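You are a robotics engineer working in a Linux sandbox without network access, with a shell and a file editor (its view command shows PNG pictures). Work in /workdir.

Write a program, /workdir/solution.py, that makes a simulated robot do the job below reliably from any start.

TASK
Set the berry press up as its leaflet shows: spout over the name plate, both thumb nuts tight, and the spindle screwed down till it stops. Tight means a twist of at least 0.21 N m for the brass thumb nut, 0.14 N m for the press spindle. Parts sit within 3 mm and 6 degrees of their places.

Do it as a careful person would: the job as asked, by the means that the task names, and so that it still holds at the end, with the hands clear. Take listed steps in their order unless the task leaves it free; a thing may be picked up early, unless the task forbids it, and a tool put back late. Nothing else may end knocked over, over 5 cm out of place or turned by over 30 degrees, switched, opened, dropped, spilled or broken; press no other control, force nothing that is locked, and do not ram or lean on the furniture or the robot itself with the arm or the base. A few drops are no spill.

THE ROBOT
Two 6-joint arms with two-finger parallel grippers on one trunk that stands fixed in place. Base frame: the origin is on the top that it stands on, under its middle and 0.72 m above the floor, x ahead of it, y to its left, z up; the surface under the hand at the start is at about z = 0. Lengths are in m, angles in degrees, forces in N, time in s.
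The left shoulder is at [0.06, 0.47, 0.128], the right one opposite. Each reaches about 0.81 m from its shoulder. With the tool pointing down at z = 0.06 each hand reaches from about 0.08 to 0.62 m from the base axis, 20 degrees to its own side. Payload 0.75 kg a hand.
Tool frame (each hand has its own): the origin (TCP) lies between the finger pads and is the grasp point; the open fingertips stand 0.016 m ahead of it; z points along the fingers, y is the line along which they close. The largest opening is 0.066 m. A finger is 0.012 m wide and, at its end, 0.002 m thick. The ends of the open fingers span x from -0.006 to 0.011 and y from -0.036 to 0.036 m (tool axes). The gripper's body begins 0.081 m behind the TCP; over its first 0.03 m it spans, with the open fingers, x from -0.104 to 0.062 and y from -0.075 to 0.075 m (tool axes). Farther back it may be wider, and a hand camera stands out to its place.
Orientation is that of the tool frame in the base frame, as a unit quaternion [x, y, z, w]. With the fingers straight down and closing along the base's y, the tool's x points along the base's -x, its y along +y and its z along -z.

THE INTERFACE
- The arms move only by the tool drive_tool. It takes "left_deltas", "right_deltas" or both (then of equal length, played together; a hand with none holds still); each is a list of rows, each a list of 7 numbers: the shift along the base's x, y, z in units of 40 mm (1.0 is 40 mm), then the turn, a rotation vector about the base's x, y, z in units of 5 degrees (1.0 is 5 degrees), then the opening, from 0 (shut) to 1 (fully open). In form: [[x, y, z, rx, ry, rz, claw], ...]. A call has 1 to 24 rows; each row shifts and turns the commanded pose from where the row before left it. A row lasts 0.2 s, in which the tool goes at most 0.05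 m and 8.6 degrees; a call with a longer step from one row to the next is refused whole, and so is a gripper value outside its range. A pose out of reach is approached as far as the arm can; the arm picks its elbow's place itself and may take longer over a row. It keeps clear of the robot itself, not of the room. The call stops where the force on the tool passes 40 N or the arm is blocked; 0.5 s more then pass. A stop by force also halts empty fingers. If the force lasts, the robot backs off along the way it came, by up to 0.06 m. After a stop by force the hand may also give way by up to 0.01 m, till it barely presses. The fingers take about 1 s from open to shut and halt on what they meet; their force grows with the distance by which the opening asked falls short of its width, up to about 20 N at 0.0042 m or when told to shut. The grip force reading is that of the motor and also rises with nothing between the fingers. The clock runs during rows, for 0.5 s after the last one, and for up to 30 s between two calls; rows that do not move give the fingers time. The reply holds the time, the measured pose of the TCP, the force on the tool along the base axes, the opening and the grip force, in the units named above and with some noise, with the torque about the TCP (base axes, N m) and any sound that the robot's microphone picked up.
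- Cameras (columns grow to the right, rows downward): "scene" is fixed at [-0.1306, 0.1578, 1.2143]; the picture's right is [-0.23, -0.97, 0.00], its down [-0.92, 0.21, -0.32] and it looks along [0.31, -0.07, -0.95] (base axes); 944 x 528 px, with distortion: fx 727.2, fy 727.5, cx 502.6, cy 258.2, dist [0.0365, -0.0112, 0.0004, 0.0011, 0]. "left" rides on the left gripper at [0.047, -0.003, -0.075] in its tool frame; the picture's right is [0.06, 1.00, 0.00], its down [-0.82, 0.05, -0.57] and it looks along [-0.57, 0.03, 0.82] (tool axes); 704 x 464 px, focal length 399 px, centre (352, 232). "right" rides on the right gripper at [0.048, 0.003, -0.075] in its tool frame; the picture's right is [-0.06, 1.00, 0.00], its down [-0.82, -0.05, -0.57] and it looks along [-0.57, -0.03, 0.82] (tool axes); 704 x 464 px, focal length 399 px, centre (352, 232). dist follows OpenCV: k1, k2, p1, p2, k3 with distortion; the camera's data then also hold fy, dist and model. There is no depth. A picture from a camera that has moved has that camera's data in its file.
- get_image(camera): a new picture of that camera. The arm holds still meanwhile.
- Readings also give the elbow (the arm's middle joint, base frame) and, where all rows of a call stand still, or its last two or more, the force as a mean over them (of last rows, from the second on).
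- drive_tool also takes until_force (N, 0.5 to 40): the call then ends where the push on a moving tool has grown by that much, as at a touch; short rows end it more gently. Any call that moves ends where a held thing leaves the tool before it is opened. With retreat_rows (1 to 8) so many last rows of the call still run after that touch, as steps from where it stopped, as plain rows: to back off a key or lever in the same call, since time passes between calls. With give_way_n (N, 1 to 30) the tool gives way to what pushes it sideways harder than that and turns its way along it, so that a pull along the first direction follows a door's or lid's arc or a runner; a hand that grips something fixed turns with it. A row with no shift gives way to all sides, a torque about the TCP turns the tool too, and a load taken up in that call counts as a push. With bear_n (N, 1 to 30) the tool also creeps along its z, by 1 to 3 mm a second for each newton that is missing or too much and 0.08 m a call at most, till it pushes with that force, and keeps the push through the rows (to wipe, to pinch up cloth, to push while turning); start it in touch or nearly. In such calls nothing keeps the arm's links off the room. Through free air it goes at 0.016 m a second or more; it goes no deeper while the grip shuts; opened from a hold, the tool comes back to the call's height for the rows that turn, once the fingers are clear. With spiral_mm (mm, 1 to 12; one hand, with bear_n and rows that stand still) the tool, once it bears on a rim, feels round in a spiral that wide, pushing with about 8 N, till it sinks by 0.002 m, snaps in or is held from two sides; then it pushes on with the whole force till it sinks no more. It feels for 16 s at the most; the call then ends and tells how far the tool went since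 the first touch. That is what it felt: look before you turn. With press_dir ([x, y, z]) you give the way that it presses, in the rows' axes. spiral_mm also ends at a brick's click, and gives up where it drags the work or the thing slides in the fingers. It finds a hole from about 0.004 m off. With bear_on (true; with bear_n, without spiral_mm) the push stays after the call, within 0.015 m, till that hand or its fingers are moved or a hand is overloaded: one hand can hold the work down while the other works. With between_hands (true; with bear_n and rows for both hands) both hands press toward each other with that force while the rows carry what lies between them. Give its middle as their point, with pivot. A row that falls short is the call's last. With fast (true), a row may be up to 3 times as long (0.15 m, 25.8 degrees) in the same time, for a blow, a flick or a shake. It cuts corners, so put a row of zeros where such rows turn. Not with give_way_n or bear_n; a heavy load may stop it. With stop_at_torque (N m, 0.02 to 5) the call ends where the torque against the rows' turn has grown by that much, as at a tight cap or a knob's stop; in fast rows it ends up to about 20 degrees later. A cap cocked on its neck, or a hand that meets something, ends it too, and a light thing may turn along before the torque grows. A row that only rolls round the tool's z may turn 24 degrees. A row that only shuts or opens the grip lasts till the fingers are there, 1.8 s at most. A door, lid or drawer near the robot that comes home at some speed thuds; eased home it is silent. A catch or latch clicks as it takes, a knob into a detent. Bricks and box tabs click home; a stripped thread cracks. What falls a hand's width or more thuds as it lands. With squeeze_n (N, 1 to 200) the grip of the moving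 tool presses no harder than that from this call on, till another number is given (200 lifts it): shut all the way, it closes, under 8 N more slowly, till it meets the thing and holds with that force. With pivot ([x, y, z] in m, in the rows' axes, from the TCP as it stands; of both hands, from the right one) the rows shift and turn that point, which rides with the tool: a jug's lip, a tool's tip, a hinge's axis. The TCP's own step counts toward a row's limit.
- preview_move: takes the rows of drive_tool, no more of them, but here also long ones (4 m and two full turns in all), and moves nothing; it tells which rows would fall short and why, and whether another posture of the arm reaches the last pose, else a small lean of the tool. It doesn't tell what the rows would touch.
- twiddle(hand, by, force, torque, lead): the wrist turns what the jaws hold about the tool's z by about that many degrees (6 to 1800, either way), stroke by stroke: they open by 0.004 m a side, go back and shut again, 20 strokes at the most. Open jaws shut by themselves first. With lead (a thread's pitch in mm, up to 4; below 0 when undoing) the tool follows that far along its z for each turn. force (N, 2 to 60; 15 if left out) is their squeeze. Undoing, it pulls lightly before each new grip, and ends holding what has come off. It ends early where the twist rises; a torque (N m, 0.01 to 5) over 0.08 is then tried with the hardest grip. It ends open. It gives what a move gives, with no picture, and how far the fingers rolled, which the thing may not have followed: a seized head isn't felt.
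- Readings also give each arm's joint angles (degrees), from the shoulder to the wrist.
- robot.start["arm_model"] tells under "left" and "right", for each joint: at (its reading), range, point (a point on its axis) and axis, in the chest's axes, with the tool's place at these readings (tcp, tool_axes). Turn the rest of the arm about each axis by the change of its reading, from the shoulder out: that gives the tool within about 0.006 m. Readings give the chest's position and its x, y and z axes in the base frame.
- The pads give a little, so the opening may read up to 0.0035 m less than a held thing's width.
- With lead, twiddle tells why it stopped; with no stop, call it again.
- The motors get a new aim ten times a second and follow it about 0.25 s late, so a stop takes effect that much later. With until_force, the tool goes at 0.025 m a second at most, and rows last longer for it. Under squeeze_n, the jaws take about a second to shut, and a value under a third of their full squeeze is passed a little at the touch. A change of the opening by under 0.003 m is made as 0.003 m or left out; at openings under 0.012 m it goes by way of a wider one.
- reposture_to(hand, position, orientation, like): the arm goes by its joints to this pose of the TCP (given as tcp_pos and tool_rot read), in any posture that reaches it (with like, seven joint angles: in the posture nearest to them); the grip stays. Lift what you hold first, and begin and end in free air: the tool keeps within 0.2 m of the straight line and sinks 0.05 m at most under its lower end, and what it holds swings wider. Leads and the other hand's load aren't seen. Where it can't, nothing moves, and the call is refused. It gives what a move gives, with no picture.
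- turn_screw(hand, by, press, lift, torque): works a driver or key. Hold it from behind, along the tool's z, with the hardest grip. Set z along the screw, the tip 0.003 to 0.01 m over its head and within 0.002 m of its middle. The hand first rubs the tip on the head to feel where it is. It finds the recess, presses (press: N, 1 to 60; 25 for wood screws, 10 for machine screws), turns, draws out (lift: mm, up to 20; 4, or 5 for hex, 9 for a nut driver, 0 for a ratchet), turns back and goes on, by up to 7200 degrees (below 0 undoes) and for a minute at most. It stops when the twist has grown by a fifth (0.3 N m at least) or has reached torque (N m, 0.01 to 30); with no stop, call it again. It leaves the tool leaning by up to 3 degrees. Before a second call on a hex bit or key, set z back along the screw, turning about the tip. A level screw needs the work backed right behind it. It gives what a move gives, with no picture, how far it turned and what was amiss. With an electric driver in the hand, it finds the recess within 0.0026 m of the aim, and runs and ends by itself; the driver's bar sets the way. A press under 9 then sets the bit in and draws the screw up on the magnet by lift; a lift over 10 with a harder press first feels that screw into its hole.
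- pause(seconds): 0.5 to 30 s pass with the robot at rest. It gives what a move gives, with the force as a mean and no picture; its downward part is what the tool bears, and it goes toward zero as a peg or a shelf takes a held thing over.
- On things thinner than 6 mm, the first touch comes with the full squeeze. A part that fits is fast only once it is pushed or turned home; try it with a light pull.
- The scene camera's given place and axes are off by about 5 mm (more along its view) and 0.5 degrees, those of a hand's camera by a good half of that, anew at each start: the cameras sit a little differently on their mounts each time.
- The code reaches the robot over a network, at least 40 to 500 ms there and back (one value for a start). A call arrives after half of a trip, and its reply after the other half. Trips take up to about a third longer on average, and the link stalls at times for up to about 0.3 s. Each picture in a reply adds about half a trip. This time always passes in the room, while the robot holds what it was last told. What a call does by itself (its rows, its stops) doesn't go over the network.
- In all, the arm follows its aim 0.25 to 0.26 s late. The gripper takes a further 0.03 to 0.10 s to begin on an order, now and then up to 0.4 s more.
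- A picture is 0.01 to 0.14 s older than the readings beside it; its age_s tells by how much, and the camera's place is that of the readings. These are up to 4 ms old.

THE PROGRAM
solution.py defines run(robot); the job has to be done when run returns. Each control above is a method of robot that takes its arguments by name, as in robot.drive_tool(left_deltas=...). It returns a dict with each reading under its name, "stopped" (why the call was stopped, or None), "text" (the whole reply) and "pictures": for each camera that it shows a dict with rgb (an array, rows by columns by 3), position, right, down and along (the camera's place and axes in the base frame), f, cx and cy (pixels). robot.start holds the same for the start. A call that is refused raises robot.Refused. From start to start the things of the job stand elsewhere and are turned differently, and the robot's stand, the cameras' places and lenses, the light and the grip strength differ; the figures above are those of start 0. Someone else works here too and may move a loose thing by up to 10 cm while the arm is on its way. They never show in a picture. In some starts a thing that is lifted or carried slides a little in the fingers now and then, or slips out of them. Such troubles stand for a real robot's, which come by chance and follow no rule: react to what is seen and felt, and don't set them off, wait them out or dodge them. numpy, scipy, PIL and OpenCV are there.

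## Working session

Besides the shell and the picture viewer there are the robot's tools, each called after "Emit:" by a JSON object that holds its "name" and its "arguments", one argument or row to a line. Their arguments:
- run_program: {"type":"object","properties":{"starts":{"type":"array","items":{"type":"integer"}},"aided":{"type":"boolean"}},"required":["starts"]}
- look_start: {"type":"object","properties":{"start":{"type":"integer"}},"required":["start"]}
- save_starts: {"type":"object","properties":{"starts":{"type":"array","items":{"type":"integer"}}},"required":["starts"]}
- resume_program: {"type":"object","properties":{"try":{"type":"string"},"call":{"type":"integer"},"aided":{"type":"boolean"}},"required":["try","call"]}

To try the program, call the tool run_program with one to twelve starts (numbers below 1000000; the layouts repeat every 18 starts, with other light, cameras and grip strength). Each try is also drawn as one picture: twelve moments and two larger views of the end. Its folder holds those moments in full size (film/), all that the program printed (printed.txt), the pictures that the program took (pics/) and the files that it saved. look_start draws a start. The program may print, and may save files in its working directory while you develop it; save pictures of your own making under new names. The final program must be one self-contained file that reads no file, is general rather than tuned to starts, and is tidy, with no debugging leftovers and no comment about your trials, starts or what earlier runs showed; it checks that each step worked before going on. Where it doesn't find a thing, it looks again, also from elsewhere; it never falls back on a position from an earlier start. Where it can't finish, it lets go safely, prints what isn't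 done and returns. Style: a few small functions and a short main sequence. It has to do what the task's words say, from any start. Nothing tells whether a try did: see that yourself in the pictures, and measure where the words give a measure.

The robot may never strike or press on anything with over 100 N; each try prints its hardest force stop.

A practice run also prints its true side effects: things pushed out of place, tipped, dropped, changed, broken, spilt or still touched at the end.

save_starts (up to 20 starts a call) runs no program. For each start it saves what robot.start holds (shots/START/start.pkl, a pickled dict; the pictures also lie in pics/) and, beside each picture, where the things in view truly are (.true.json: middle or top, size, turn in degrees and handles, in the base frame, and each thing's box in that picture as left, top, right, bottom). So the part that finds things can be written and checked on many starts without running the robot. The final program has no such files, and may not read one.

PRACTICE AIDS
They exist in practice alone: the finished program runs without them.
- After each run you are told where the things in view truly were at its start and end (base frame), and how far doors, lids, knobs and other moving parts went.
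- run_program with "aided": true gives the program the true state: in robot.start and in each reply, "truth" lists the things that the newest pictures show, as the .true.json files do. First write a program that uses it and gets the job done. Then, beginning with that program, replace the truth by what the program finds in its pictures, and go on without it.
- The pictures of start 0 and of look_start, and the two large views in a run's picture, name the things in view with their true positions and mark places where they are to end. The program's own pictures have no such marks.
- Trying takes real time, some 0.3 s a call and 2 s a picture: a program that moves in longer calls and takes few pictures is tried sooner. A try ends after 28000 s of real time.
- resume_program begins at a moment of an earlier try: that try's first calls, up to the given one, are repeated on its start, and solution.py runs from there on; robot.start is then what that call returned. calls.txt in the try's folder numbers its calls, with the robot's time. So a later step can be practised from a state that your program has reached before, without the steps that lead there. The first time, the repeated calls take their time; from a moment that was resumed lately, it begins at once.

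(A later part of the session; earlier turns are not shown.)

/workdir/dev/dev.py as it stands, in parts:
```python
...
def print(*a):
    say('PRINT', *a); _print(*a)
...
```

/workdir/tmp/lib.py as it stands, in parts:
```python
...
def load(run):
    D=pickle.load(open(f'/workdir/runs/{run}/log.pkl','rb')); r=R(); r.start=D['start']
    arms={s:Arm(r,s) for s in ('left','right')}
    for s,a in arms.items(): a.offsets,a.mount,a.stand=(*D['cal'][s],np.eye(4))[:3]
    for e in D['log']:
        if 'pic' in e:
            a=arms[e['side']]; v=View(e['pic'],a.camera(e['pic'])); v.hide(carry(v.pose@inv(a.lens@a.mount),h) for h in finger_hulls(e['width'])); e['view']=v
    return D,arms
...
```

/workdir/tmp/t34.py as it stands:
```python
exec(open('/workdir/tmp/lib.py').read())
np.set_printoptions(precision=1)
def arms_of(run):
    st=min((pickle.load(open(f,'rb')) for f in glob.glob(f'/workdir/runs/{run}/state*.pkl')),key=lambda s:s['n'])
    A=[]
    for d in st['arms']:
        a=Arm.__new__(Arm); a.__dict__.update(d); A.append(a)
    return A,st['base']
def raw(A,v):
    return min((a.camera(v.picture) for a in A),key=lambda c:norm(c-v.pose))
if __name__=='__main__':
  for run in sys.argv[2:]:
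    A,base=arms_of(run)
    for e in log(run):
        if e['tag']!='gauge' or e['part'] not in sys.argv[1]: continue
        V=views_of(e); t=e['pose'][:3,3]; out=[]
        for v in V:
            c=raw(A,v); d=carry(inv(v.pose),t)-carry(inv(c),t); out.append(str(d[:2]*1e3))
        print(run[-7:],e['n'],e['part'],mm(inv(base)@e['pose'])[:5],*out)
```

```bash
cd /workdir && cut -c1-220 runs/046_start1/dev.txt; ls runs/046_start1 runs/046_start1/film; ls runs | tail -8
```

```text
[319 0s] /workdir/runs/039_start1/state319.pkl
[330 620s] survey column:(406 -285 0.97),(406 -225 0.88),(394 -233 0.59) yoke:(182 -280 1.06),(228 -385 0.38),(134 -174 0.34) nut:(420 -164 1.03),(393 -122 1.02),(186 -275 0.68) spindle:(405 -369 0.99),(382 -269 0.20)
[333 630s] close [ 1.5  2.5 -2.4 -0.   0.  -3.6] 0.82
[334 630s] plan nut 4.07 tilt 43 yaws 114 114
[337 639s] pre-grasp [ 0.5 -1.6 -3.2  0.   0.1  4.5] 0.9
[340 644s] STOP drive_tool stopped in row 2 (right hand): the force on the tool passed its limit at 40 N (the readings are from after the
[340 644s] PRINT Trying again: the right arm was stopped: stopped in row 2 (right hand): the force on the tool passed its limit at 40 N (the readings are from after the stop); the commanded pose is now the measured one.
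[357 671s] survey column:(406 -224 0.98),(404 -285 0.97),(379 -303 0.35) yoke:(178 -269 0.70),(479 -622 0.29),(132 -164 0.27) nut:(392 -123 1.06),(422 -160 1.00),(180 -282 0.66) spindle:(402 -370 0.86),(380 -265 0.18)
[360 682s] close [-0.7 -0.3 -1.4 -0.   0.  -1.5] 0.9
[361 682s] plan nut 1.14 tilt 30 yaws -63 67
[365 692s] pre-grasp [ 0.6 -0.6  1.  -0.2 -0.1  0.9] 0.78
[369 699s] gripped 0.0287
[380 722s] gauge nut moved [ 0.7 -0.1  1.8 -0.5 -3.  -0.3] at [  2.5  87.  195.    0.9  -3.2  59.2] 0.9
[387 732s] gauge nut moved [-0.3  0.8 -0.2  1.2  0.9  3.7] at [ -1.3  88.4 188.5   0.1   1.7  63. ] 0.86
[393 742s] lower (-0.5 0.3 18.3) (0.0 0.1 13.5) (-0.0 -0.2 10.0) (-0.7 0.2 5.8) (-0.4 0.6 0.0)
[398 748s] gauge nut moved [-0.1 -0.4 -0.1 -1.  -0.4 -4. ] at [ -0.   88.4 159.9  -0.6  -1.   55.2] 0.85
[409 765s] gauge nut moved [-0.1  0.3 -0.2 -0.1  0.8 -2.2] at [ -0.3  88.1 159.8  -0.5   0.6  57.8] 0.86
[411 774s] PLACED nut [ -0.3  88.1 159.8  -0.5   0.6  57.8] [([0.256, 0.101, 0.169], 49.0, 0)]
[420 789s] survey column:(405 -285 0.98),(406 -224 0.85),(391 -235 0.57) yoke:(182 -280 1.06),(228 -384 0.38),(134 -173 0.35) nut:(420 -164 1.00),(185 -274 0.70) spindle:(404 -369 0.97),(382 -270 0.24)
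[423 798s] close [ 2.   2.8 -2.5 -0.   0.  -0.3] 0.81
[424 798s] plan nut 4.7 tilt 43 yaws 117 117
[427 807s] pre-grasp [ 0.6 -1.4 -2.7  0.   0.   1.1] 0.89
[434 818s] PRINT Trying again: the nut is not between the fingers.
[451 845s] survey column:(406 -225 0.99),(403 -287 0.93),(389 -340 0.34) yoke:(178 -270 0.71),(481 -628 0.33),(133 -166 0.29) nut:(421 -162 1.01),(184 -281 0.66) spindle:(402 -370 0.90),(380 -262 0.19)
[454 855s] close [ 1.1 -0.7 -1.9  0.   0.  -1.6] 0.81
[455 855s] plan nut 5.78 tilt 43 yaws 119 119
[458 864s] pre-grasp [ 0.6 -1.2 -2.1  0.   0.1  2.8] 0.87
[465 874s] PRINT Trying again: the nut is not between the fingers.
[484 908s] survey column:(407 -284 1.02),(405 -225 0.93),(395 -232 0.62) yoke:(182 -280 1.06),(135 -178 0.48),(229 -384 0.40) nut:(421 -164 0.97),(185 -275 0.72) spindle:(404 -370 0.94),(379 -279 0.18)
[487 917s] close [ 1.8  1.4 -1.5 -0.   0.   1.2] 0.8
[488 917s] plan nut 4.88 tilt 43 yaws 120 120
[491 926s] pre-grasp [ 0.7 -1.9 -3.7  0.1  0.1  1.1] 0.86
[498 937s] PRINT Trying again: the nut is not between the fingers.
[515 966s] survey column:(405 -285 0.98),(405 -225 0.85),(393 -233 0.57) yoke:(182 -280 1.06),(229 -385 0.38),(134 -174 0.35) nut:(422 -164 1.01),(184 -274 0.67) spindle:(405 -369 0.97),(383 -271 0.22)
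[518 975s] close [ 2.1  2.7 -2.   0.   0.   1.7] 0.84
[519 975s] plan nut 4.65 tilt 43 yaws 120 120
[522 984s] pre-grasp [ 0.4 -1.4 -3.4 -0.   0.2  2. ] 0.91
[529 995s] PRINT Trying again: the nut is not between the fingers.
[546 1022s] survey column:(406 -225 1.00),(404 -285 0.95),(379 -303 0.33) yoke:(176 -265 0.66),(482 -626 0.33),(129 -156 0.23) nut:(426 -160 1.00),(180 -283 0.66) spindle:(402 -370 0.89),(384 -262 0.19)
[549 1032s] close [ 0.4  0.6 -2.1 -0.   0.   1.6] 0.8
[550 1032s] plan nut 4.15 tilt 43 yaws 119 119
[553 1041s] pre-grasp [-0.1 -1.  -2.9  0.1  0.1  3.1] 0.87
[560 1051s] PRINT Trying again: the nut is not between the fingers.
[579 1083s] survey column:(407 -284 1.02),(405 -225 0.92),(393 -233 0.57) yoke:(182 -280 1.06),(135 -178 0.47),(229 -384 0.40) nut:(427 -160 1.01),(184 -276 0.72) spindle:(404 -369 0.93),(377 -280 0.16)
[582 1093s] close [ 2.1  0.8 -2.5  0.   0.   2.5] 0.8
[583 1093s] plan nut 4.45 tilt 43 yaws 122 122
[586 1102s] pre-grasp [ 0.1 -1.3 -2.7  0.   0.   1.3] 0.88
[593 1113s] PRINT Trying again: the nut is not between the fingers.
runs/046_start1:
calls.pkl
calls.txt
dev.txt
film
film.png
log00.pkl
log01.pkl
pics
printed.txt
solution.py
state411.pkl

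runs/046_start1/film:
00_0s.png
01_44s.png
02_85s.png
03_127s.png
04_185s.png
05_264s.png
06_366s.png
07_503s.png
08_700s.png
09_820s.png
10_966s.png
11_1123s.png
040_start59
040_start60
040_start61
040_start62
040_start63
040_start66
040_start68
046_start1
```

View /workdir/runs/046_start1/film.png

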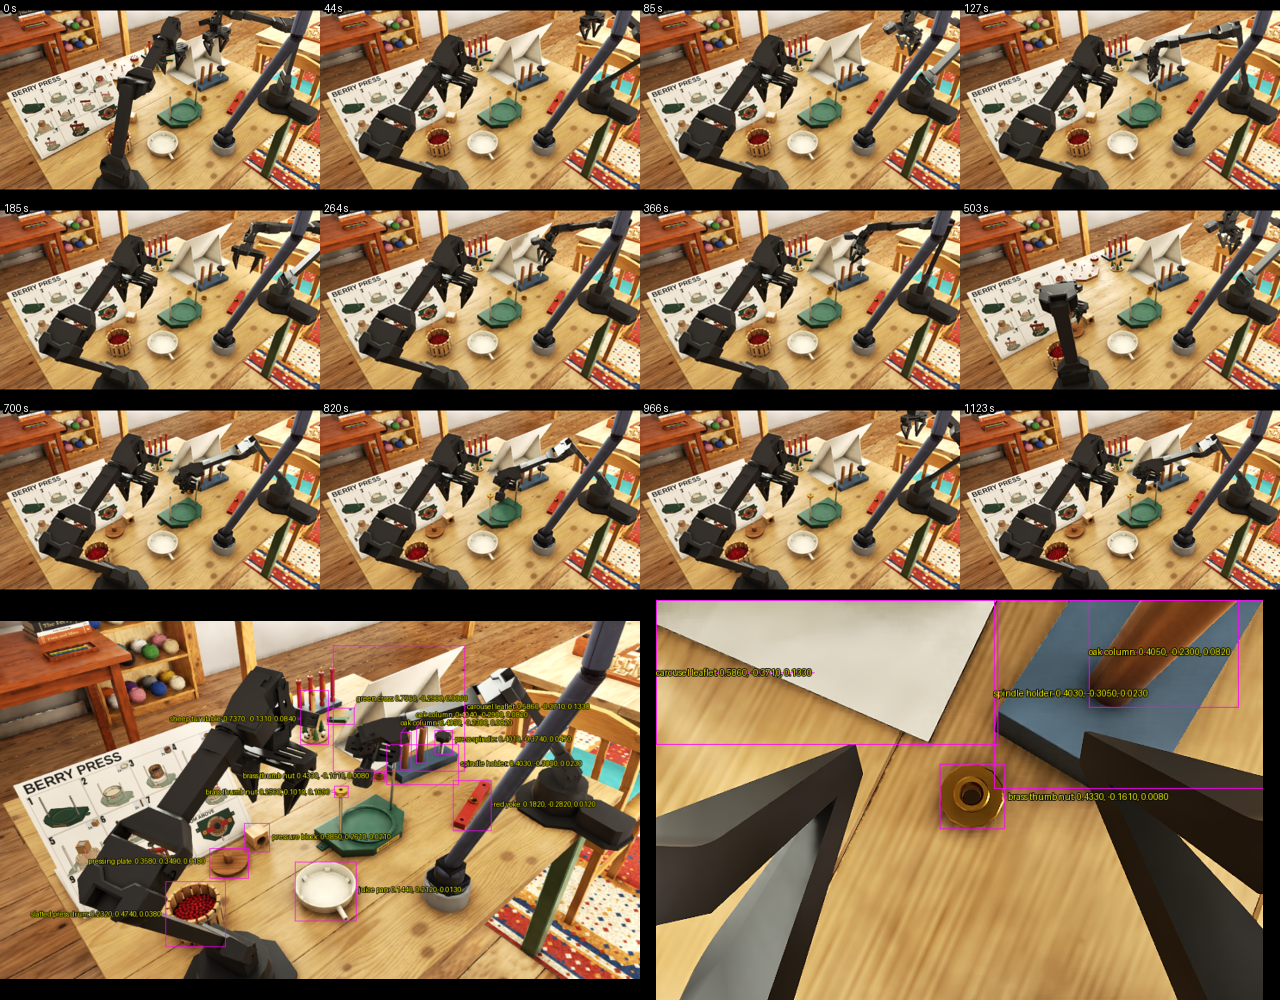

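```bash
cd /workdir && cat tmp/t39.py; python3 tmp/t39.py 046_start1 424 436 2>&1 | cut -c1-200; python3 tmp/t39.py 046_start1 334 341 2>&1 | cut -c1-200; cat tmp/shown.py
```

```text
__name__='x'
exec(open('/workdir/tmp/t34.py').read())
run=sys.argv[1]; A,B=arms_of(run); rg=[int(x) for x in sys.argv[2:]]
C=pickle.load(open(f'/workdir/runs/{run}/calls.pkl','rb'))
for n,name,kw,r in C:
    if any(lo<=n<=hi for lo,hi in zip(rg[::2],rg[1::2])) and name=='drive_tool':
        s=[k.split('_')[0] for k in kw if 'deltas' in k][0]; R=np.array(kw[s+'_deltas']); a=A[s=='right']; a.note(r); p=inv(B)@a.pose
        print(n,s[0],len(R),R[:,:3].sum(0)*40,round(R[:,5].sum()*5),'->',p[:3,3]*1e3,'q6',round(a.q[5]/DEG),'w',round(a.width*1e3,1),'F',np.array(r[s+'_contact_force']),'Mz',r[s+'_moment'][2],'STOP' if r['stopped'] else '')
425 r 22 [42.2 45.5 21.1] 76 -> [ 130.5 -188.5  184. ] q6 -68 w 65.6 F [4.8 5.9 2.1] Mz -0.05 
426 r 7 [   4.3    1.  -142. ] 0 -> [ 130.7 -189.6   60.9] q6 -55 w 65.6 F [0.9 0.5 1.9] Mz -0.04 
428 r 3 [0. 0. 0.] 0 -> [ 130.2 -190.    59.8] q6 -55 w 46.7 F [-0.1  2.6  1. ] Mz -0.05 
429 r 2 [  0.1   2.8 -20.1] 2 -> [ 131.2 -189.    40.7] q6 -54 w 46.7 F [1.1 0.6 2.6] Mz -0.09 
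430 r 2 [ -0.5   0.9 -24.9] 0 -> [ 132.6 -186.8   23.1] q6 -53 w 46.7 F [ 0.2 -2.6 13.7] Mz 0.51 
431 r 2 [-1.  -1.8 -6.6] -1 -> [ 133.  -186.7   23. ] q6 -53 w 46.7 F [-1.  -3.7 17.6] Mz 0.8 
432 r 2 [-1.6 -2.3 -4.8] -1 -> [ 132.7 -186.8   22.6] q6 -53 w 46.7 F [ 1.  -2.4 21.5] Mz 0.63 
433 r 2 [-0.3 -0.7 -0.3] 0 -> [ 132.6 -186.9   22.7] q6 -53 w 46.7 F [-2.4 -5.3 22.5] Mz 0.73 
434 r 3 [0. 0. 0.] 0 -> [ 132.4 -187.1   23.2] q6 -52 w 15.0 F [-1.6 -6.1 25.7] Mz 0.69 
435 r 3 [0. 0. 0.] 0 -> [ 132.1 -187.2   22.8] q6 -52 w 46.9 F [-3.1 -6.7 21.6] Mz 0.78 
436 r 2 [ 5.6  8.5 39.7] 1 -> [ 130.8 -187.7   24.2] q6 -52 w 46.9 F [-0.9 -1.3 -2. ] Mz 0.04 
335 r 21 [42.3 46.2 21.4] 72 -> [ 131.6 -189.2  184.3] q6 -66 w 65.5 F [4.  6.8 2. ] Mz -0.1 
336 r 7 [   2.     3.3 -142.4] 0 -> [ 130.4 -188.8   59.6] q6 -53 w 65.5 F [0.5 2.1 1.7] Mz -0.04 
338 r 3 [0. 0. 0.] 0 -> [ 130.1 -188.9   58.2] q6 -53 w 46.6 F [1.1 1.  1.3] Mz -0.07 
339 r 3 [ 3.4  2.6 -2.2] 5 -> [ 131.4 -189.2   39.1] q6 -54 w 46.6 F [ 3.7  5.8 -1.2] Mz -0.11 
340 r 2 [ -2.2  -1.2 -41.4] 0 -> [ 131.9 -188.1   23.1] q6 -53 w 46.6 F [0.8 1.1 4.6] Mz 0.04 STOP
341 r 3 [0. 0. 0.] 0 -> [ 131.9 -188.1   23.1] q6 -53 w 46.6 F [0.7 1.6 4. ] Mz 0.04 
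exec(open('/workdir/tmp/lib.py').read())
# shown.py run half size cols mid call...
L={e['n']:e for e in log(sys.argv[1])}
sheet([im for i in sys.argv[6:] for im in shown(L[int(i)],float(sys.argv[2]),int(sys.argv[3]),float(sys.argv[5]))],int(sys.argv[4]))
```

```bash
cd /workdir && ls runs/046_start1/pics | head -50 | tr '\n' ' '; grep -n "get_image" runs/046_start1/calls.txt | sed -n 1,5p; python3 tmp/shown.py 046_start1 0.08 500 2 0.008 423 427 && echo ok
```

```text
370_right.json 370_right.png 372_right.json 372_right.png 374_right.json 374_right.png 376_right.json 376_right.png 380_right.json 380_right.png 381_right.json 381_right.png 384_right.json 384_right.png 398_right.json 398_right.png 401_right.json 401_right.png 403_right.json 403_right.png 405_right.json 405_right.png 408_right.json 408_right.png 409_right.json 409_right.png 413_right.json 413_right.png 426_left.json 426_left.png 428_left.json 428_left.png 429_right.json 429_right.png 433_left.json 433_left.png 435_left.json 435_left.png 436_right.json 436_right.png 445_left.json 445_left.png 447_left.json 447_left.png 448_right.json 448_right.png 456_left.json 456_left.png 458_left.json 458_left.png 5:5 10.2 s get_image
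7:7 15.4 s get_image
9:9 18.8 s get_image
11:11 21.8 s get_image
13:13 25.4 s get_image
ok
```

View /workdir/tmp/m.png

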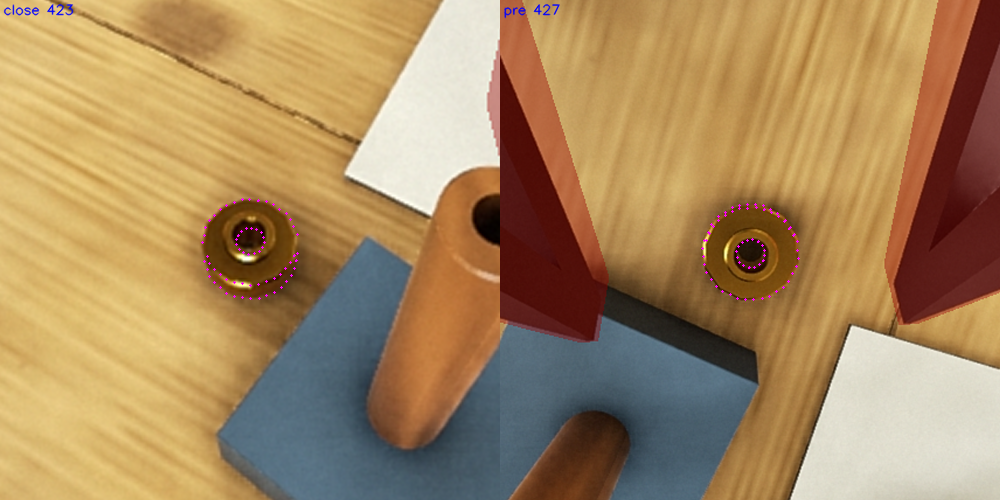

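Emit:
{"name": "resume_program", "arguments": {
  "try": "039_start20",
  "call": 312,
  "aided": true
}}

```text
start 20: the program crashed; ended at 910 s after 269 calls; force stops 1, the hardest at 40 N; side effects: none; picture: runs/047_start20/film.png
truly, at the start (base frame, m): juice pan middle [0.177, 0.124, 0.013], turned -126.0 degrees; slatted press drum middle [0.301, 0.391, 0.038], turned -73.0 degrees; pressing plate middle [0.444, 0.274, 0.018], turned -105.0 degrees; pressure block middle [0.413, 0.131, 0.02], turned -51.0 degrees; red yoke middle [0.113, -0.181, 0.012], turned -118.0 degrees; oak column middle [0.32, -0.255, 0.082], turned -97.0 degrees; oak column middle [0.313, -0.315, 0.082], turned -97.0 degrees; press spindle middle [0.303, -0.399, 0.047], turned -97.0 degrees; brass thumb nut middle [0.214, -0.256, 0.008], turned -72.0 degrees; brass thumb nut middle [0.174, -0.354, 0.008], turned -91.0 degrees; spindle holder middle [0.311, -0.33, 0.023], turned -97.0 degrees; press leaflet middle [0.615, 0.313, 0.133], turned -100.0 degrees; carousel leaflet middle [0.463, -0.487, 0.133], turned 80.0 degrees
truly, at the end (base frame, m): juice pan middle [0.177, 0.124, 0.013], turned -126.0 degrees; slatted press drum middle [0.302, 0.399, 0.038], turned -78.0 degrees; pressing plate middle [0.447, 0.28, 0.018], turned -105.0 degrees; pressure block middle [0.413, 0.131, 0.02], turned -51.0 degrees; red yoke middle [0.094, -0.166, 0.012], turned -98.0 degrees; oak column middle [0.32, -0.255, 0.082], turned -84.0 degrees; oak column middle [0.313, -0.315, 0.082], turned -97.0 degrees; press spindle middle [0.303, -0.399, 0.047], turned -95.0 degrees; brass thumb nut middle [0.283, 0.06, 0.169], turned 4.0 degrees; brass thumb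 nut middle [0.139, -0.335, 0.008], turned -138.0 degrees; spindle holder middle [0.311, -0.33, 0.023], turned -97.0 degrees; carousel leaflet middle [0.463, -0.487, 0.133], turned 80.0 degrees
Trying again: the nut is not between the fingers.
Trying again: the nut is not between the fingers.
Trying again: the nut is no longer where it was seen.
Trying again: the nut is not between the fingers.
Trying again: the nut is not between the fingers.
Trying again: the nut was not found.
Trying again: the nut is not between the fingers.
Traceback (most recent call last):
  File "solution.py", line 1366, in run
    for y in (ROD_Y, -ROD_Y): fit(bench, arm, NUT, bench.seat(0.16, y))
                              ~~~^^^^^^^^^^^^^^^^^^^^^^^^^^^^^^^^^^^^^^
  File "solution.py", line 1296, in g
    r = f(*a, **k); show(r, *a, **k); return r
  File "solution.py", line 1165, in fit
    raise Trouble(f"the {part.name} could not be set")
<run_path>.Trouble: the nut could not be set
```

Emit:
{"name": "resume_program", "arguments": {
  "try": "039_start3",
  "call": 328,
  "aided": true
}}

```text
start 3: the program ran to its end; ended at 856 s after 152 calls; force stops 0; side effects: none; picture: runs/048_start3/film.png
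truly, at the start (base frame, m): juice pan middle [0.131, 0.238, 0.013], turned -80.0 degrees; slatted press drum middle [0.228, 0.396, 0.038], turned -100.0 degrees; pressing plate middle [0.37, 0.37, 0.018], turned -100.0 degrees; pressure block middle [0.326, 0.144, 0.02], turned -109.0 degrees; red yoke middle [0.119, -0.186, 0.012], turned -95.0 degrees; oak column middle [0.32, -0.279, 0.082], turned -85.0 degrees; oak column middle [0.325, -0.339, 0.082], turned -85.0 degrees; press spindle middle [0.332, -0.424, 0.047], turned -85.0 degrees; brass thumb nut middle [0.266, -0.16, 0.008], turned -116.0 degrees; brass thumb nut middle [0.204, -0.233, 0.008], turned -59.0 degrees; spindle holder middle [0.327, -0.354, 0.023], turned -85.0 degrees; carousel leaflet middle [0.489, -0.429, 0.133], turned 88.0 degrees; press leaflet middle [0.533, 0.404, 0.133], turned -92.0 degrees
truly, at the end (base frame, m): juice pan middle [0.131, 0.238, 0.013], turned -80.0 degrees; slatted press drum middle [0.231, 0.413, 0.038], turned -105.0 degrees; pressing plate middle [0.369, 0.368, 0.018], turned -99.0 degrees; pressure block middle [0.324, 0.145, 0.02], turned -109.0 degrees; red yoke middle [0.117, -0.186, 0.012], turned -97.0 degrees; oak column middle [0.319, -0.28, 0.082], turned -76.0 degrees; oak column middle [0.324, -0.34, 0.082], turned -85.0 degrees; press spindle middle [0.332, -0.424, 0.047], turned -85.0 degrees; brass thumb nut middle [0.231, -0.087, 0.169], turned 80.0 degrees; brass thumb nut middle [0.237, 0.089, 0.169], turned -36.0 degrees; spindle holder middle [0.326, -0.354, 0.023], turned -85.0 degrees
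```

```bash
cd /workdir && for r in 047_start20 048_start3; do echo == $r; grep -v "survey" runs/$r/dev.txt | cut -c1-150; done; grep survey runs/047_start20/dev.txt | sed 's/column.*nut:/nut:/' | cut -c1-120
```

```text
== 047_start20
[312 0s] /workdir/runs/039_start20/state312.pkl
[326 519s] close [ 0.1 -0.6 -2.9 -0.   0.  -2.1] 0.84
[327 519s] plan nut 0.41 tilt 43 yaws 146 146
[330 526s] pre-grasp [-1.4  0.5  1.4 -0.   0.2  0.9] 0.85
[337 535s] PRINT Trying again: the nut is not between the fingers.
[360 573s] close [-0.1 -1.4 -0.1 -0.   0.  -0.6] 0.8
[361 573s] plan nut 0.69 tilt 20 yaws 1 79
[364 579s] pre-grasp [-0.4 -0.2 -0.1 -0.1  0.1  1.9] 0.78
[371 587s] gripped 0.0289
[381 604s] gauge nut moved [-0.4 -0.7  0.7  0.5 -0.6 -0.4] at [ -1.5  88.5 187.6   0.7   0.6  89.7] 0.88
[388 612s] gauge nut moved [-0.6 -0.5  0.2 -0.   0.  -0. ] at [ -0.9  86.5 194.5   0.    0.1  89.7] 0.87
[395 621s] lower (0.6 -0.1 22.1) (1.3 0.8 16.0) (-0.2 -0.3 11.7) (-0.0 0.0 9.2) (-0.3 -0.2 3.7) (0.5 -0.1 0.5)
[400 626s] gauge nut moved [ 0.4  1.  -0.1  0.1  0.2 -0.5] at [ -0.4  88.3 160.4   0.1  -0.1  89.2] 0.87
[411 640s] gauge nut moved [ 0.2  0.6  0.3 -0.1  0.3 -1. ] at [ -0.6  88.2 160.3  -0.3   0.1  89. ] 0.87
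[413 648s] PLACED nut [ -0.6  88.2 160.3  -0.3   0.1  89. ] [([0.283, 0.06, 0.169], 4.0, 0)]
[425 670s] close [ 0.2 -0.5 -3.  -0.   0.  -0.8] 0.83
[426 670s] plan nut 0.38 tilt 43 yaws 146 146
[429 677s] pre-grasp [-1.3  0.8  1.4 -0.1  0.1  0.6] 0.83
[437 687s] PRINT Trying again: the nut is not between the fingers.
[460 724s] close [ 8.   5.9  0.8  0.  -0.  -5.5] 0.64
[460 724s] PRINT Trying again: the nut is no longer where it was seen.
[482 759s] close [ 0.5 -0.2 -4.1 -0.   0.  -0.6] 0.84
[483 759s] plan nut 0.35 tilt 43 yaws 146 146
[486 766s] pre-grasp [-1.   0.8  0.7  0.   0.  -0.1] 0.83
[493 775s] PRINT Trying again: the nut is not between the fingers.
[514 810s] close [ 0.2 -0.4 -3.1 -0.   0.  -0.4] 0.84
[515 810s] plan nut 0.38 tilt 43 yaws 146 146
[518 818s] pre-grasp [-1.2  0.6  0.9 -0.1  0.1 -0.1] 0.84
[525 826s] PRINT Trying again: the nut is not between the fingers.
[543 851s] PRINT Trying again: the nut was not found.
[560 882s] close [ 0.4 -0.3 -4.3 -0.   0.  -3. ] 0.84
[561 882s] plan nut 0.35 tilt 43 yaws 146 146
[564 889s] pre-grasp [-1.2  0.6  0.8 -0.   0.1  0.3] 0.81
[571 898s] PRINT Trying again: the nut is not between the fingers.
== 048_start3
[328 0s] /workdir/runs/039_start3/state328.pkl
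[342 621s] close [ 0.8  1.  -3.9 -0.   0.   1.2] 0.86
[343 621s] plan nut 0.71 tilt 20 yaws 32 58
[346 626s] pre-grasp [ 0.3 -0.4  0.2 -0.   0.1  2.5] 0.77
[350 633s] gripped 0.0285
[360 650s] gauge nut moved [-0.3 -0.   1.  -0.1 -0.4 10.6] at [ -1.1  89.5 189.1  -0.2   0.1  70.8] 0.89
[367 660s] gauge nut moved [-0.5 -0.1  0.4  0.2 -0.1  1.2] at [  0.1  87.2 191.5   0.1   0.1  71.7] 0.9
[373 669s] lower (0.4 -0.7 21.4) (0.5 0.6 13.2) (0.4 -0.4 7.5) (-1.0 0.4 6.2) (-0.4 -0.0 0.7)
[378 675s] gauge nut moved [ 0.4  0.2 -0.8 -0.5  0.1 -0.3] at [ -0.4  88.5 160.   -0.2  -0.3  70.8] 0.92
[389 691s] gauge nut moved [ 0.3  0.3  0.1 -0.4  0.4  9.9] at [ -0.1  88.5 160.1  -0.6   0.2  69.9] 0.89
[391 699s] PLACED nut [ -0.1  88.5 160.1  -0.6   0.2  69.9] [([0.168, -0.121, 0.008], 8.0, 180), ([0.237, 0.089, 0.169], -36.0, 0)]
[403 723s] close [ 0.1  1.8 -4.1 -0.  -0.  -1.8] 0.82
[404 723s] plan nut 9.11 tilt 43 yaws 173 173
[408 733s] pre-grasp [-0.6 -0.2  0.6 -0.1  0.2  0.5] 0.88
[412 739s] gripped 0.0288
[424 760s] lower (0.2 0.0 19.2) (-0.2 0.8 13.7) (-0.2 -0.3 8.4) (-0.9 -0.1 5.3) (0.1 0.9 2.0)
[430 769s] RIM [  69.8 -179.9   13.  -127.3    0.   127.3]
[430 769s] plan nut 1.62 tilt 47 yaws 180 88
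[433 775s] pre-grasp [-0.5 -0.3 -2.9 -0.1 -0.5  0.3] 0.78
[438 783s] gripped 0.0288
[449 805s] gauge nut moved [ 1.  -0.1 -0.6  0.2 -2.5  0. ] at [ -0.5 -86.9 194.5   1.4  -1.9  90.5] 0.92
[456 815s] gauge nut moved [ 0.   0.2 -1.2 -0.4  0.1 -0.6] at [ -0.  -85.8 189.4  -0.3  -0.3  89.8] 0.88
[462 824s] lower (-0.2 -0.2 19.3) (0.4 -0.5 13.4) (0.2 0.4 9.4) (-0.1 0.2 5.5) (-0.2 -0.1 1.1)
[467 831s] gauge nut moved [ 0.7 -0.2  1.   0.  -0.4  0.6] at [ -0.2 -87.4 162.1   0.5  -0.2  91.2] 0.91
[478 847s] gauge nut moved [-0.   0.2  0.1  1.6  0.4  5.5] at [ -0.2 -88.  160.1   0.9   1.6  95.5] 0.87
[480 856s] PLACED nut [ -0.2 -88.  160.1   0.9   1.6  95.5] [([0.231, -0.087, 0.169], 80.0, 0), ([0.237, 0.089, 0.169], -36.0, 0)]
[323 509s] survey nut:(135 -336 1.09),(212 -258 1.03),(97 -163 0.71) spindle:(301 -401 0.87),(304 -295 0.15)
[357 563s] survey nut:(212 -257 1.06),(86 -162 0.68) spindle:(298 -401 0.88),(314 -348 0.14),(299 -284 0.12)
[422 660s] survey nut:(135 -336 1.10),(97 -163 0.69) spindle:(300 -402 0.85),(296 -294 0.09)
[456 713s] survey nut:(87 -162 0.66) spindle:(298 -401 0.90),(295 -286 0.15),(300 -344 0.07)
[479 749s] survey nut:(135 -336 1.09),(93 -164 0.67) spindle:(300 -401 0.91),(294 -294 0.14)
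[511 800s] survey nut:(135 -336 1.10),(93 -164 0.70) spindle:(300 -401 0.87),(296 -294 0.11)
[543 851s] survey nut:(91 -163 0.62) spindle:(298 -401 0.89),(296 -284 0.10),(300 -347 0.05)
[557 873s] survey nut:(135 -336 1.08),(93 -164 0.69) spindle:(300 -401 0.93),(300 -306 0.13)
```

```bash
cd /workdir && python3 tmp/t39.py 047_start20 427 439 484 495 2>&1 | cut -c1-200; python3 tmp/t39.py 048_start3 405 440 2>&1 | cut -c1-200; python3 tmp/shown.py 047_start20 0.05 400 3 0.008 425 429 486 && echo ok
```

```text
427 r 24 [15.4 63.  -1.2] 86 -> [ -80.9 -325.4  106.3] q6 -36 w 65.7 F [ 0.7 -0.5  1.9] Mz -0.08 
428 r 3 [ -1.7  -0.7 -54.5] -1 -> [ -81.3 -328.    54. ] q6 -28 w 65.7 F [0.2 0.1 1.3] Mz -0.03 
430 r 3 [0. 0. 0.] 0 -> [ -80.9 -327.8   53.2] q6 -28 w 46.7 F [-0.7  1.   0.8] Mz -0.04 
431 r 2 [  0.2   2.4 -16.4] 1 -> [ -80.8 -326.3   43.4] q6 -27 w 46.7 F [0.2 0.8 1.4] Mz -0.03 
432 r 2 [ 1.1  0.8 -5.5] 0 -> [ -80.  -324.2   38.2] q6 -26 w 46.7 F [-0.5  2.1  2.8] Mz -0.19 
433 r 2 [ -2.5  -2.7 -25. ] 0 -> [ -80.4 -322.9   34. ] q6 -26 w 46.7 F [0.3 3.4 2.9] Mz -0.22 
434 r 2 [ -2.7  -5.3 -20.4] -1 -> [ -80.  -323.1   33. ] q6 -26 w 46.7 F [2.  3.7 5.3] Mz -0.45 
435 r 2 [  1.3 -10.1 -10.6] 0 -> [ -78.2 -325.1   35.3] q6 -25 w 46.7 F [0.7 8.8 1.7] Mz -0.92 
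436 r 2 [  2.6 -10.6  -7.3] 0 -> [ -77.8 -325.5   35.6] q6 -25 w 46.7 F [ 3.8  7.6 -4.9] Mz -0.74 
437 r 3 [0. 0. 0.] 0 -> [ -77.6 -326.    35.9] q6 -25 w 0.0 F [3.7 6.2 0.1] Mz -0.66 
438 r 3 [0. 0. 0.] 0 -> [ -77.6 -326.    35.8] q6 -25 w 47.1 F [ 1.2  5.7 -3.3] Mz -0.64 
439 r 2 [-0.1 17.4 33.4] 0 -> [ -80.6 -314.6   65.6] q6 -30 w 47.1 F [ 0.2 -0.9 -2.7] Mz 0.04 
484 r 24 [18.5 62.2 -0. ] 87 -> [ -79.3 -326.3  108. ] q6 -36 w 66.1 F [-0.7  1.   1.4] Mz -0.1 
485 r 3 [ -3.2   0.8 -55.6] -1 -> [ -79.7 -326.6   55.4] q6 -29 w 66.1 F [0.1 1.1 1. ] Mz -0.07 
487 r 3 [0. 0. 0.] 0 -> [ -80.1 -326.3   54.1] q6 -28 w 47.1 F [-1.   0.2  1.4] Mz -0.05 
488 r 2 [ -0.8   0.9 -17.7] 0 -> [ -80.7 -324.8   37.2] q6 -26 w 47.1 F [0.3 1.6 1.7] Mz 0.0 
489 r 2 [ -1.   -1.2 -23.7] 0 -> [ -80.5 -324.6   33.2] q6 -25 w 47.1 F [0.5 1.7 2.4] Mz -0.13 
490 r 2 [ -0.8  -2.5 -19.3] 0 -> [ -80.5 -324.5   33.2] q6 -25 w 47.1 F [0.3 0.7 1.5] Mz -0.04 
491 r 2 [ 0.6  1.1 -2.3] 0 -> [ -80.2 -322.6   33.6] q6 -25 w 47.1 F [-0.6  0.9  1.1] Mz -0.06 
492 r 2 [1.2 1.4 0.4] 1 -> [ -79.7 -322.4   34.3] q6 -25 w 47.1 F [0.  0.2 1.8] Mz -0.05 
493 r 3 [0. 0. 0.] 0 -> [ -79.3 -322.8   32.4] q6 -25 w 0.0 F [-1.4  1.5  1.4] Mz 0.0 
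494 r 3 [0. 0. 0.] 0 -> [ -79.2 -323.    32.4] q6 -25 w 47.1 F [0.  0.3 1.8] Mz -0.02 
495 r 2 [ 1.  16.3 35.3] 1 -> [ -80.5 -311.1   62.5] q6 -28 w 47.1 F [ 0.4 -0.2 -2.5] Mz 0.04 
405 r 24 [ 8.  57.5 14.1] 94 -> [ -70.4 -128.1  103. ] q6 -57 w 65.7 F [-0.9  5.  -0.3] Mz -0.09 
406 r 3 [-0.1  3.7  0.2] 6 -> [ -69.  -124.4  103.4] q6 -59 w 65.7 F [-0.1  4.7 -0.8] Mz -0.11 
407 r 3 [ -1.7   0.3 -58.9] 0 -> [ -72.  -123.5   57.9] q6 -52 w 65.7 F [0.5 1.7 2.6] Mz -0.08 
409 r 3 [0. 0. 0.] 0 -> [ -71.8 -124.1   56.4] q6 -52 w 46.5 F [-0.2  1.4  1.7] Mz -0.08 
410 r 2 [  3.9  -1.  -17.6] 0 -> [ -68.2 -124.3   40. ] q6 -50 w 46.5 F [-0.3  0.4  1.5] Mz -0.05 
411 r 2 [ -3.4   0.9 -23.7] 0 -> [ -69.  -124.2   17.4] q6 -47 w 46.5 F [-0.6  0.8  2.1] Mz -0.12 
412 r 3 [0. 0. 0.] 0 -> [ -69.  -124.5   16. ] q6 -46 w 28.8 F [-0.2  0.   1.8] Mz -0.04 
413 r 2 [-0.5  5.3 20. ] 0 -> [ -69.4 -125.2   21.2] q6 -48 w 28.8 F [ 0.5 -0.5 -2.8] Mz 0.09 
414 r 2 [ 0.7  0.1 13.1] 0 -> [ -69.1 -124.9   33.3] q6 -49 w 28.8 F [ 0.8 -1.  -3.5] Mz 0.08 
415 r 2 [ 0.4 -0.3 13. ] 0 -> [ -68.9 -124.5   46. ] q6 -50 w 28.8 F [ 0.3 -1.2 -3.6] Mz 0.08 
416 r 9 [  4.5  -9.8 172.2] -1 -> [ -67.4 -125.9  215.9] q6 -73 w 28.8 F [ 0.3  0.3 -2.8] Mz 0.06 
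417 r 22 [-84.6 -62.2 -37.5] 8 -> [-150.  -184.7  201.8] q6 -120 w 28.8 F [-0.3  1.2  0.8] Mz -0.05 
418 r 8 [  -1.5   -2.1 -150.9] 0 -> [-150.9 -186.8   51.6] q6 -138 w 28.8 F [0.2 0.5 0.3] Mz 0.05 
419 r 2 [ -1.8   1.1 -11.4] 1 -> [-151.  -185.6   40.1] q6 -140 w 28.8 F [2.7 1.2 0.7] Mz 0.11 
420 r 2 [-0.3 -0.2 -5.7] 0 -> [-151.5 -184.9   34.5] q6 -140 w 28.8 F [0.4 1.4 1.7] Mz 0.08 
421 r 2 [ 1.1 -0.9 -4. ] 0 -> [-151.4 -185.9   29.3] q6 -141 w 28.8 F [0.  0.8 2.4] Mz 0.06 
422 r 2 [ 0.1  0.2 -4. ] 0 -> [-152.1 -185.7   26. ] q6 -141 w 28.8 F [1.2 1.6 0.7] Mz 0.09 
423 r 2 [ 0.8 -0.  -3.9] 0 -> [-151.1 -184.8   22.7] q6 -142 w 28.8 F [0.8 0.3 0.1] Mz 0.02 
424 r 1 [0.9 2.8 4.8] 0 -> [-150.9 -184.8   22.4] q6 -142 w 28.8 F [0.6 0.4 0.2] Mz -0.05 
425 r 3 [0. 0. 0.] 0 -> [-150.8 -185.1   22.2] q6 -142 w 46.8 F [0.3 0.  0.1] Mz 0.02 
426 r 2 [ 1.6  2.2 12.5] 0 -> [-150.2 -185.5   29. ] q6 -141 w 46.8 F [-1.1 -0.6 -2.5] Mz -0.04 
427 r 2 [-0.7  0.1 11.3] 0 -> [-151.3 -185.9   39.9] q6 -140 w 46.8 F [-0.1 -0.5 -2.6] Mz -0.07 
428 r 2 [ 0.7  0.4 12.4] 0 -> [-151.5 -185.6   52.2] q6 -138 w 46.8 F [-1.1 -0.5 -1.8] Mz -0.03 
429 r 2 [ 0.5  0.  20.2] 0 -> [-150.3 -184.7   73.2] q6 -135 w 46.8 F [ 0.5 -0.9 -2.5] Mz -0.07 
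430 r 3 [0. 0. 0.] 0 -> [-150.3 -184.8   73.5] q6 -135 w 65.7 F [-0.5 -0.3 -2.5] Mz -0.05 
431 r 22 [-32.6   6.6  -1.4] -1 -> [-174.8 -188.1   73.5] q6 -44 w 65.7 F [ 2.2 -2.5 -1. ] Mz -0.01 
432 r 2 [  1.4  -2.5 -19.4] 1 -> [-176.  -186.2   58.3] q6 -42 w 65.7 F [-0.6  1.1  1.9] Mz -0.06 
434 r 3 [0. 0. 0.] 0 -> [-176.  -185.9   57.8] q6 -42 w 46.8 F [-1.1  1.1  0.7] Mz -0.01 
435 r 2 [  4.7  -0.3 -16.1] 0 -> [-171.7 -186.    42.8] q6 -41 w 46.8 F [-0.4  1.4  3.6] Mz -0.06 
436 r 2 [ -2.4  -0.5 -24.8] 1 -> [-171.8 -186.9   16.7] q6 -38 w 46.8 F [-0.3  1.6  2.3] Mz -0.07 
437 r 2 [-3.3  6.1 11.7] 0 -> [-172.3 -186.7   18. ] q6 -38 w 46.8 F [-0.2 -0.3 -3. ] Mz 0.09 
438 r 3 [0. 0. 0.] 0 -> [-173.1 -186.4   18.6] q6 -38 w 28.8 F [0.1 0.2 0.1] Mz -0.01 
439 r 2 [-0.2 -0.4  9. ] 0 -> [-172.9 -186.4   25.5] q6 -39 w 28.8 F [ 0.3 -1.4 -3.8] Mz 0.02 
440 r 2 [ 0.2 -0.4 11.3] 0 -> [-172.2 -186.6   38. ] q6 -41 w 28.8 F [ 0.7  0.  -3. ] Mz 0.05 
ok
```

```bash
cd /workdir && python3 - <<'E'
import pickle
C=pickle.load(open('runs/047_start20/calls.pkl','rb'))
for n,name,kw,r in C:
    if n in (431,433,434,489,490): print(n,r['text'][:330].replace('\n',' | '),r['right_joint angles'],r['right_tcp_pos'])
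C=pickle.load(open('runs/048_start3/calls.pkl','rb'))
for n,name,kw,r in C:
    if n in (411,423,437): print(n,r['right_joint angles'],r['right_tcp_pos'])
s=pickle.load(open('shots/200/start.pkl','rb')); print(s['arm_model']['right']['range'])
E
ls runs/047_start20/film
```

```text
431 clock: 679.8 | left_tcp_pos: [0.1218, 0.3431, 0.3341] | left_tool_rot: [0.559, 0.827, 0.033, -0.053] | left_contact_force: [0.8, -1.2, -2.1] | left_moment: [-0.07, -0.08, 0.02] | left_width: 0.0661 | left_gripper_force: 0.1 | left_joint angles: [64.3, -32.2, 0.0, 98.9, -0.2, 120.5, -3.9] | left_elbow: [0.0131, 0.5681, 0.4139] | right_tcp_pos: [0. [104.1, -3.6, 0.0, 147.1, -33.0, 70.9, -26.6] [0.1277, -0.3177, 0.0432]
433 clock: 681.9 | left_tcp_pos: [0.1218, 0.3431, 0.3341] | left_tool_rot: [0.559, 0.827, 0.033, -0.053] | left_contact_force: [-0.6, -0.6, -2.1] | left_moment: [-0.09, -0.07, 0.06] | left_width: 0.0661 | left_gripper_force: 0.0 | left_joint angles: [64.3, -32.2, 0.0, 98.9, -0.2, 120.5, -3.9] | left_elbow: [0.0131, 0.5681, 0.4139] | right_tcp_pos: [0 [103.9, -1.3, 0.0, 147.2, -33.9, 68.3, -25.5] [0.1282, -0.3144, 0.0336]
434 clock: 683.0 | left_tcp_pos: [0.1218, 0.3431, 0.3341] | left_tool_rot: [0.559, 0.827, 0.033, -0.053] | left_contact_force: [0.3, -0.5, -1.8] | left_moment: [-0.06, -0.08, 0.01] | left_width: 0.0661 | left_gripper_force: 0.1 | left_joint angles: [64.3, -32.2, 0.0, 98.9, -0.2, 120.5, -3.9] | left_elbow: [0.0131, 0.5681, 0.4139] | right_tcp_pos: [0. [103.8, -1.0, 0.0, 147.2, -34.0, 68.3, -25.5] [0.1285, -0.3147, 0.0325]
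489 clock: 770.5 | left_tcp_pos: [0.1217, 0.3416, 0.3327] | left_tool_rot: [0.559, 0.827, 0.028, -0.054] | left_contact_force: [1.3, -0.4, 0.9] | left_moment: [-0.03, 0.02, -0.03] | left_width: 0.0661 | left_gripper_force: 0.0 | left_joint angles: [63.9, -32.1, 0.0, 99.1, 0.3, 120.1, -4.0] | left_elbow: [0.012, 0.568, 0.4142] | right_tcp_pos: [0.1279 [103.8, -0.8, 0.0, 147.1, -33.4, 68.7, -24.8] [0.1279, -0.3161, 0.0326]
490 clock: 771.5 | left_tcp_pos: [0.1217, 0.3416, 0.3327] | left_tool_rot: [0.559, 0.827, 0.028, -0.054] | left_contact_force: [1.7, -0.9, 0.8] | left_moment: [-0.03, 0.0, -0.02] | left_width: 0.0661 | left_gripper_force: 0.0 | left_joint angles: [63.9, -32.1, 0.0, 99.1, 0.3, 120.1, -4.0] | left_elbow: [0.012, 0.568, 0.4142] | right_tcp_pos: [0.128,  [103.8, -0.8, 0.0, 147.1, -33.5, 68.7, -24.8] [0.128, -0.3161, 0.0326]
411 [96.6, 21.8, 0.0, 116.0, -50.0, 63.4, -46.9] [0.156, -0.1131, 0.0189]
423 [63.5, 15.5, 0.0, 125.2, 39.0, 67.2, -142.4] [0.0747, -0.1807, 0.0187]
437 [116.6, 15.6, 0.0, 125.8, -42.9, 66.1, -37.9] [0.0497, -0.172, 0.0193]
[[-175.0, 175.0], [-104.0, 70.0], [0.0, 0.0], [2.0, 178.0], [-175.0, 175.0], [-105.0, 126.0], [-175.0, 175.0]]
00_0s.png
01_36s.png
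02_72s.png
03_108s.png
04_161s.png
05_226s.png
06_289s.png
07_400s.png
08_555s.png
09_683s.png
10_808s.png
11_910s.png
```

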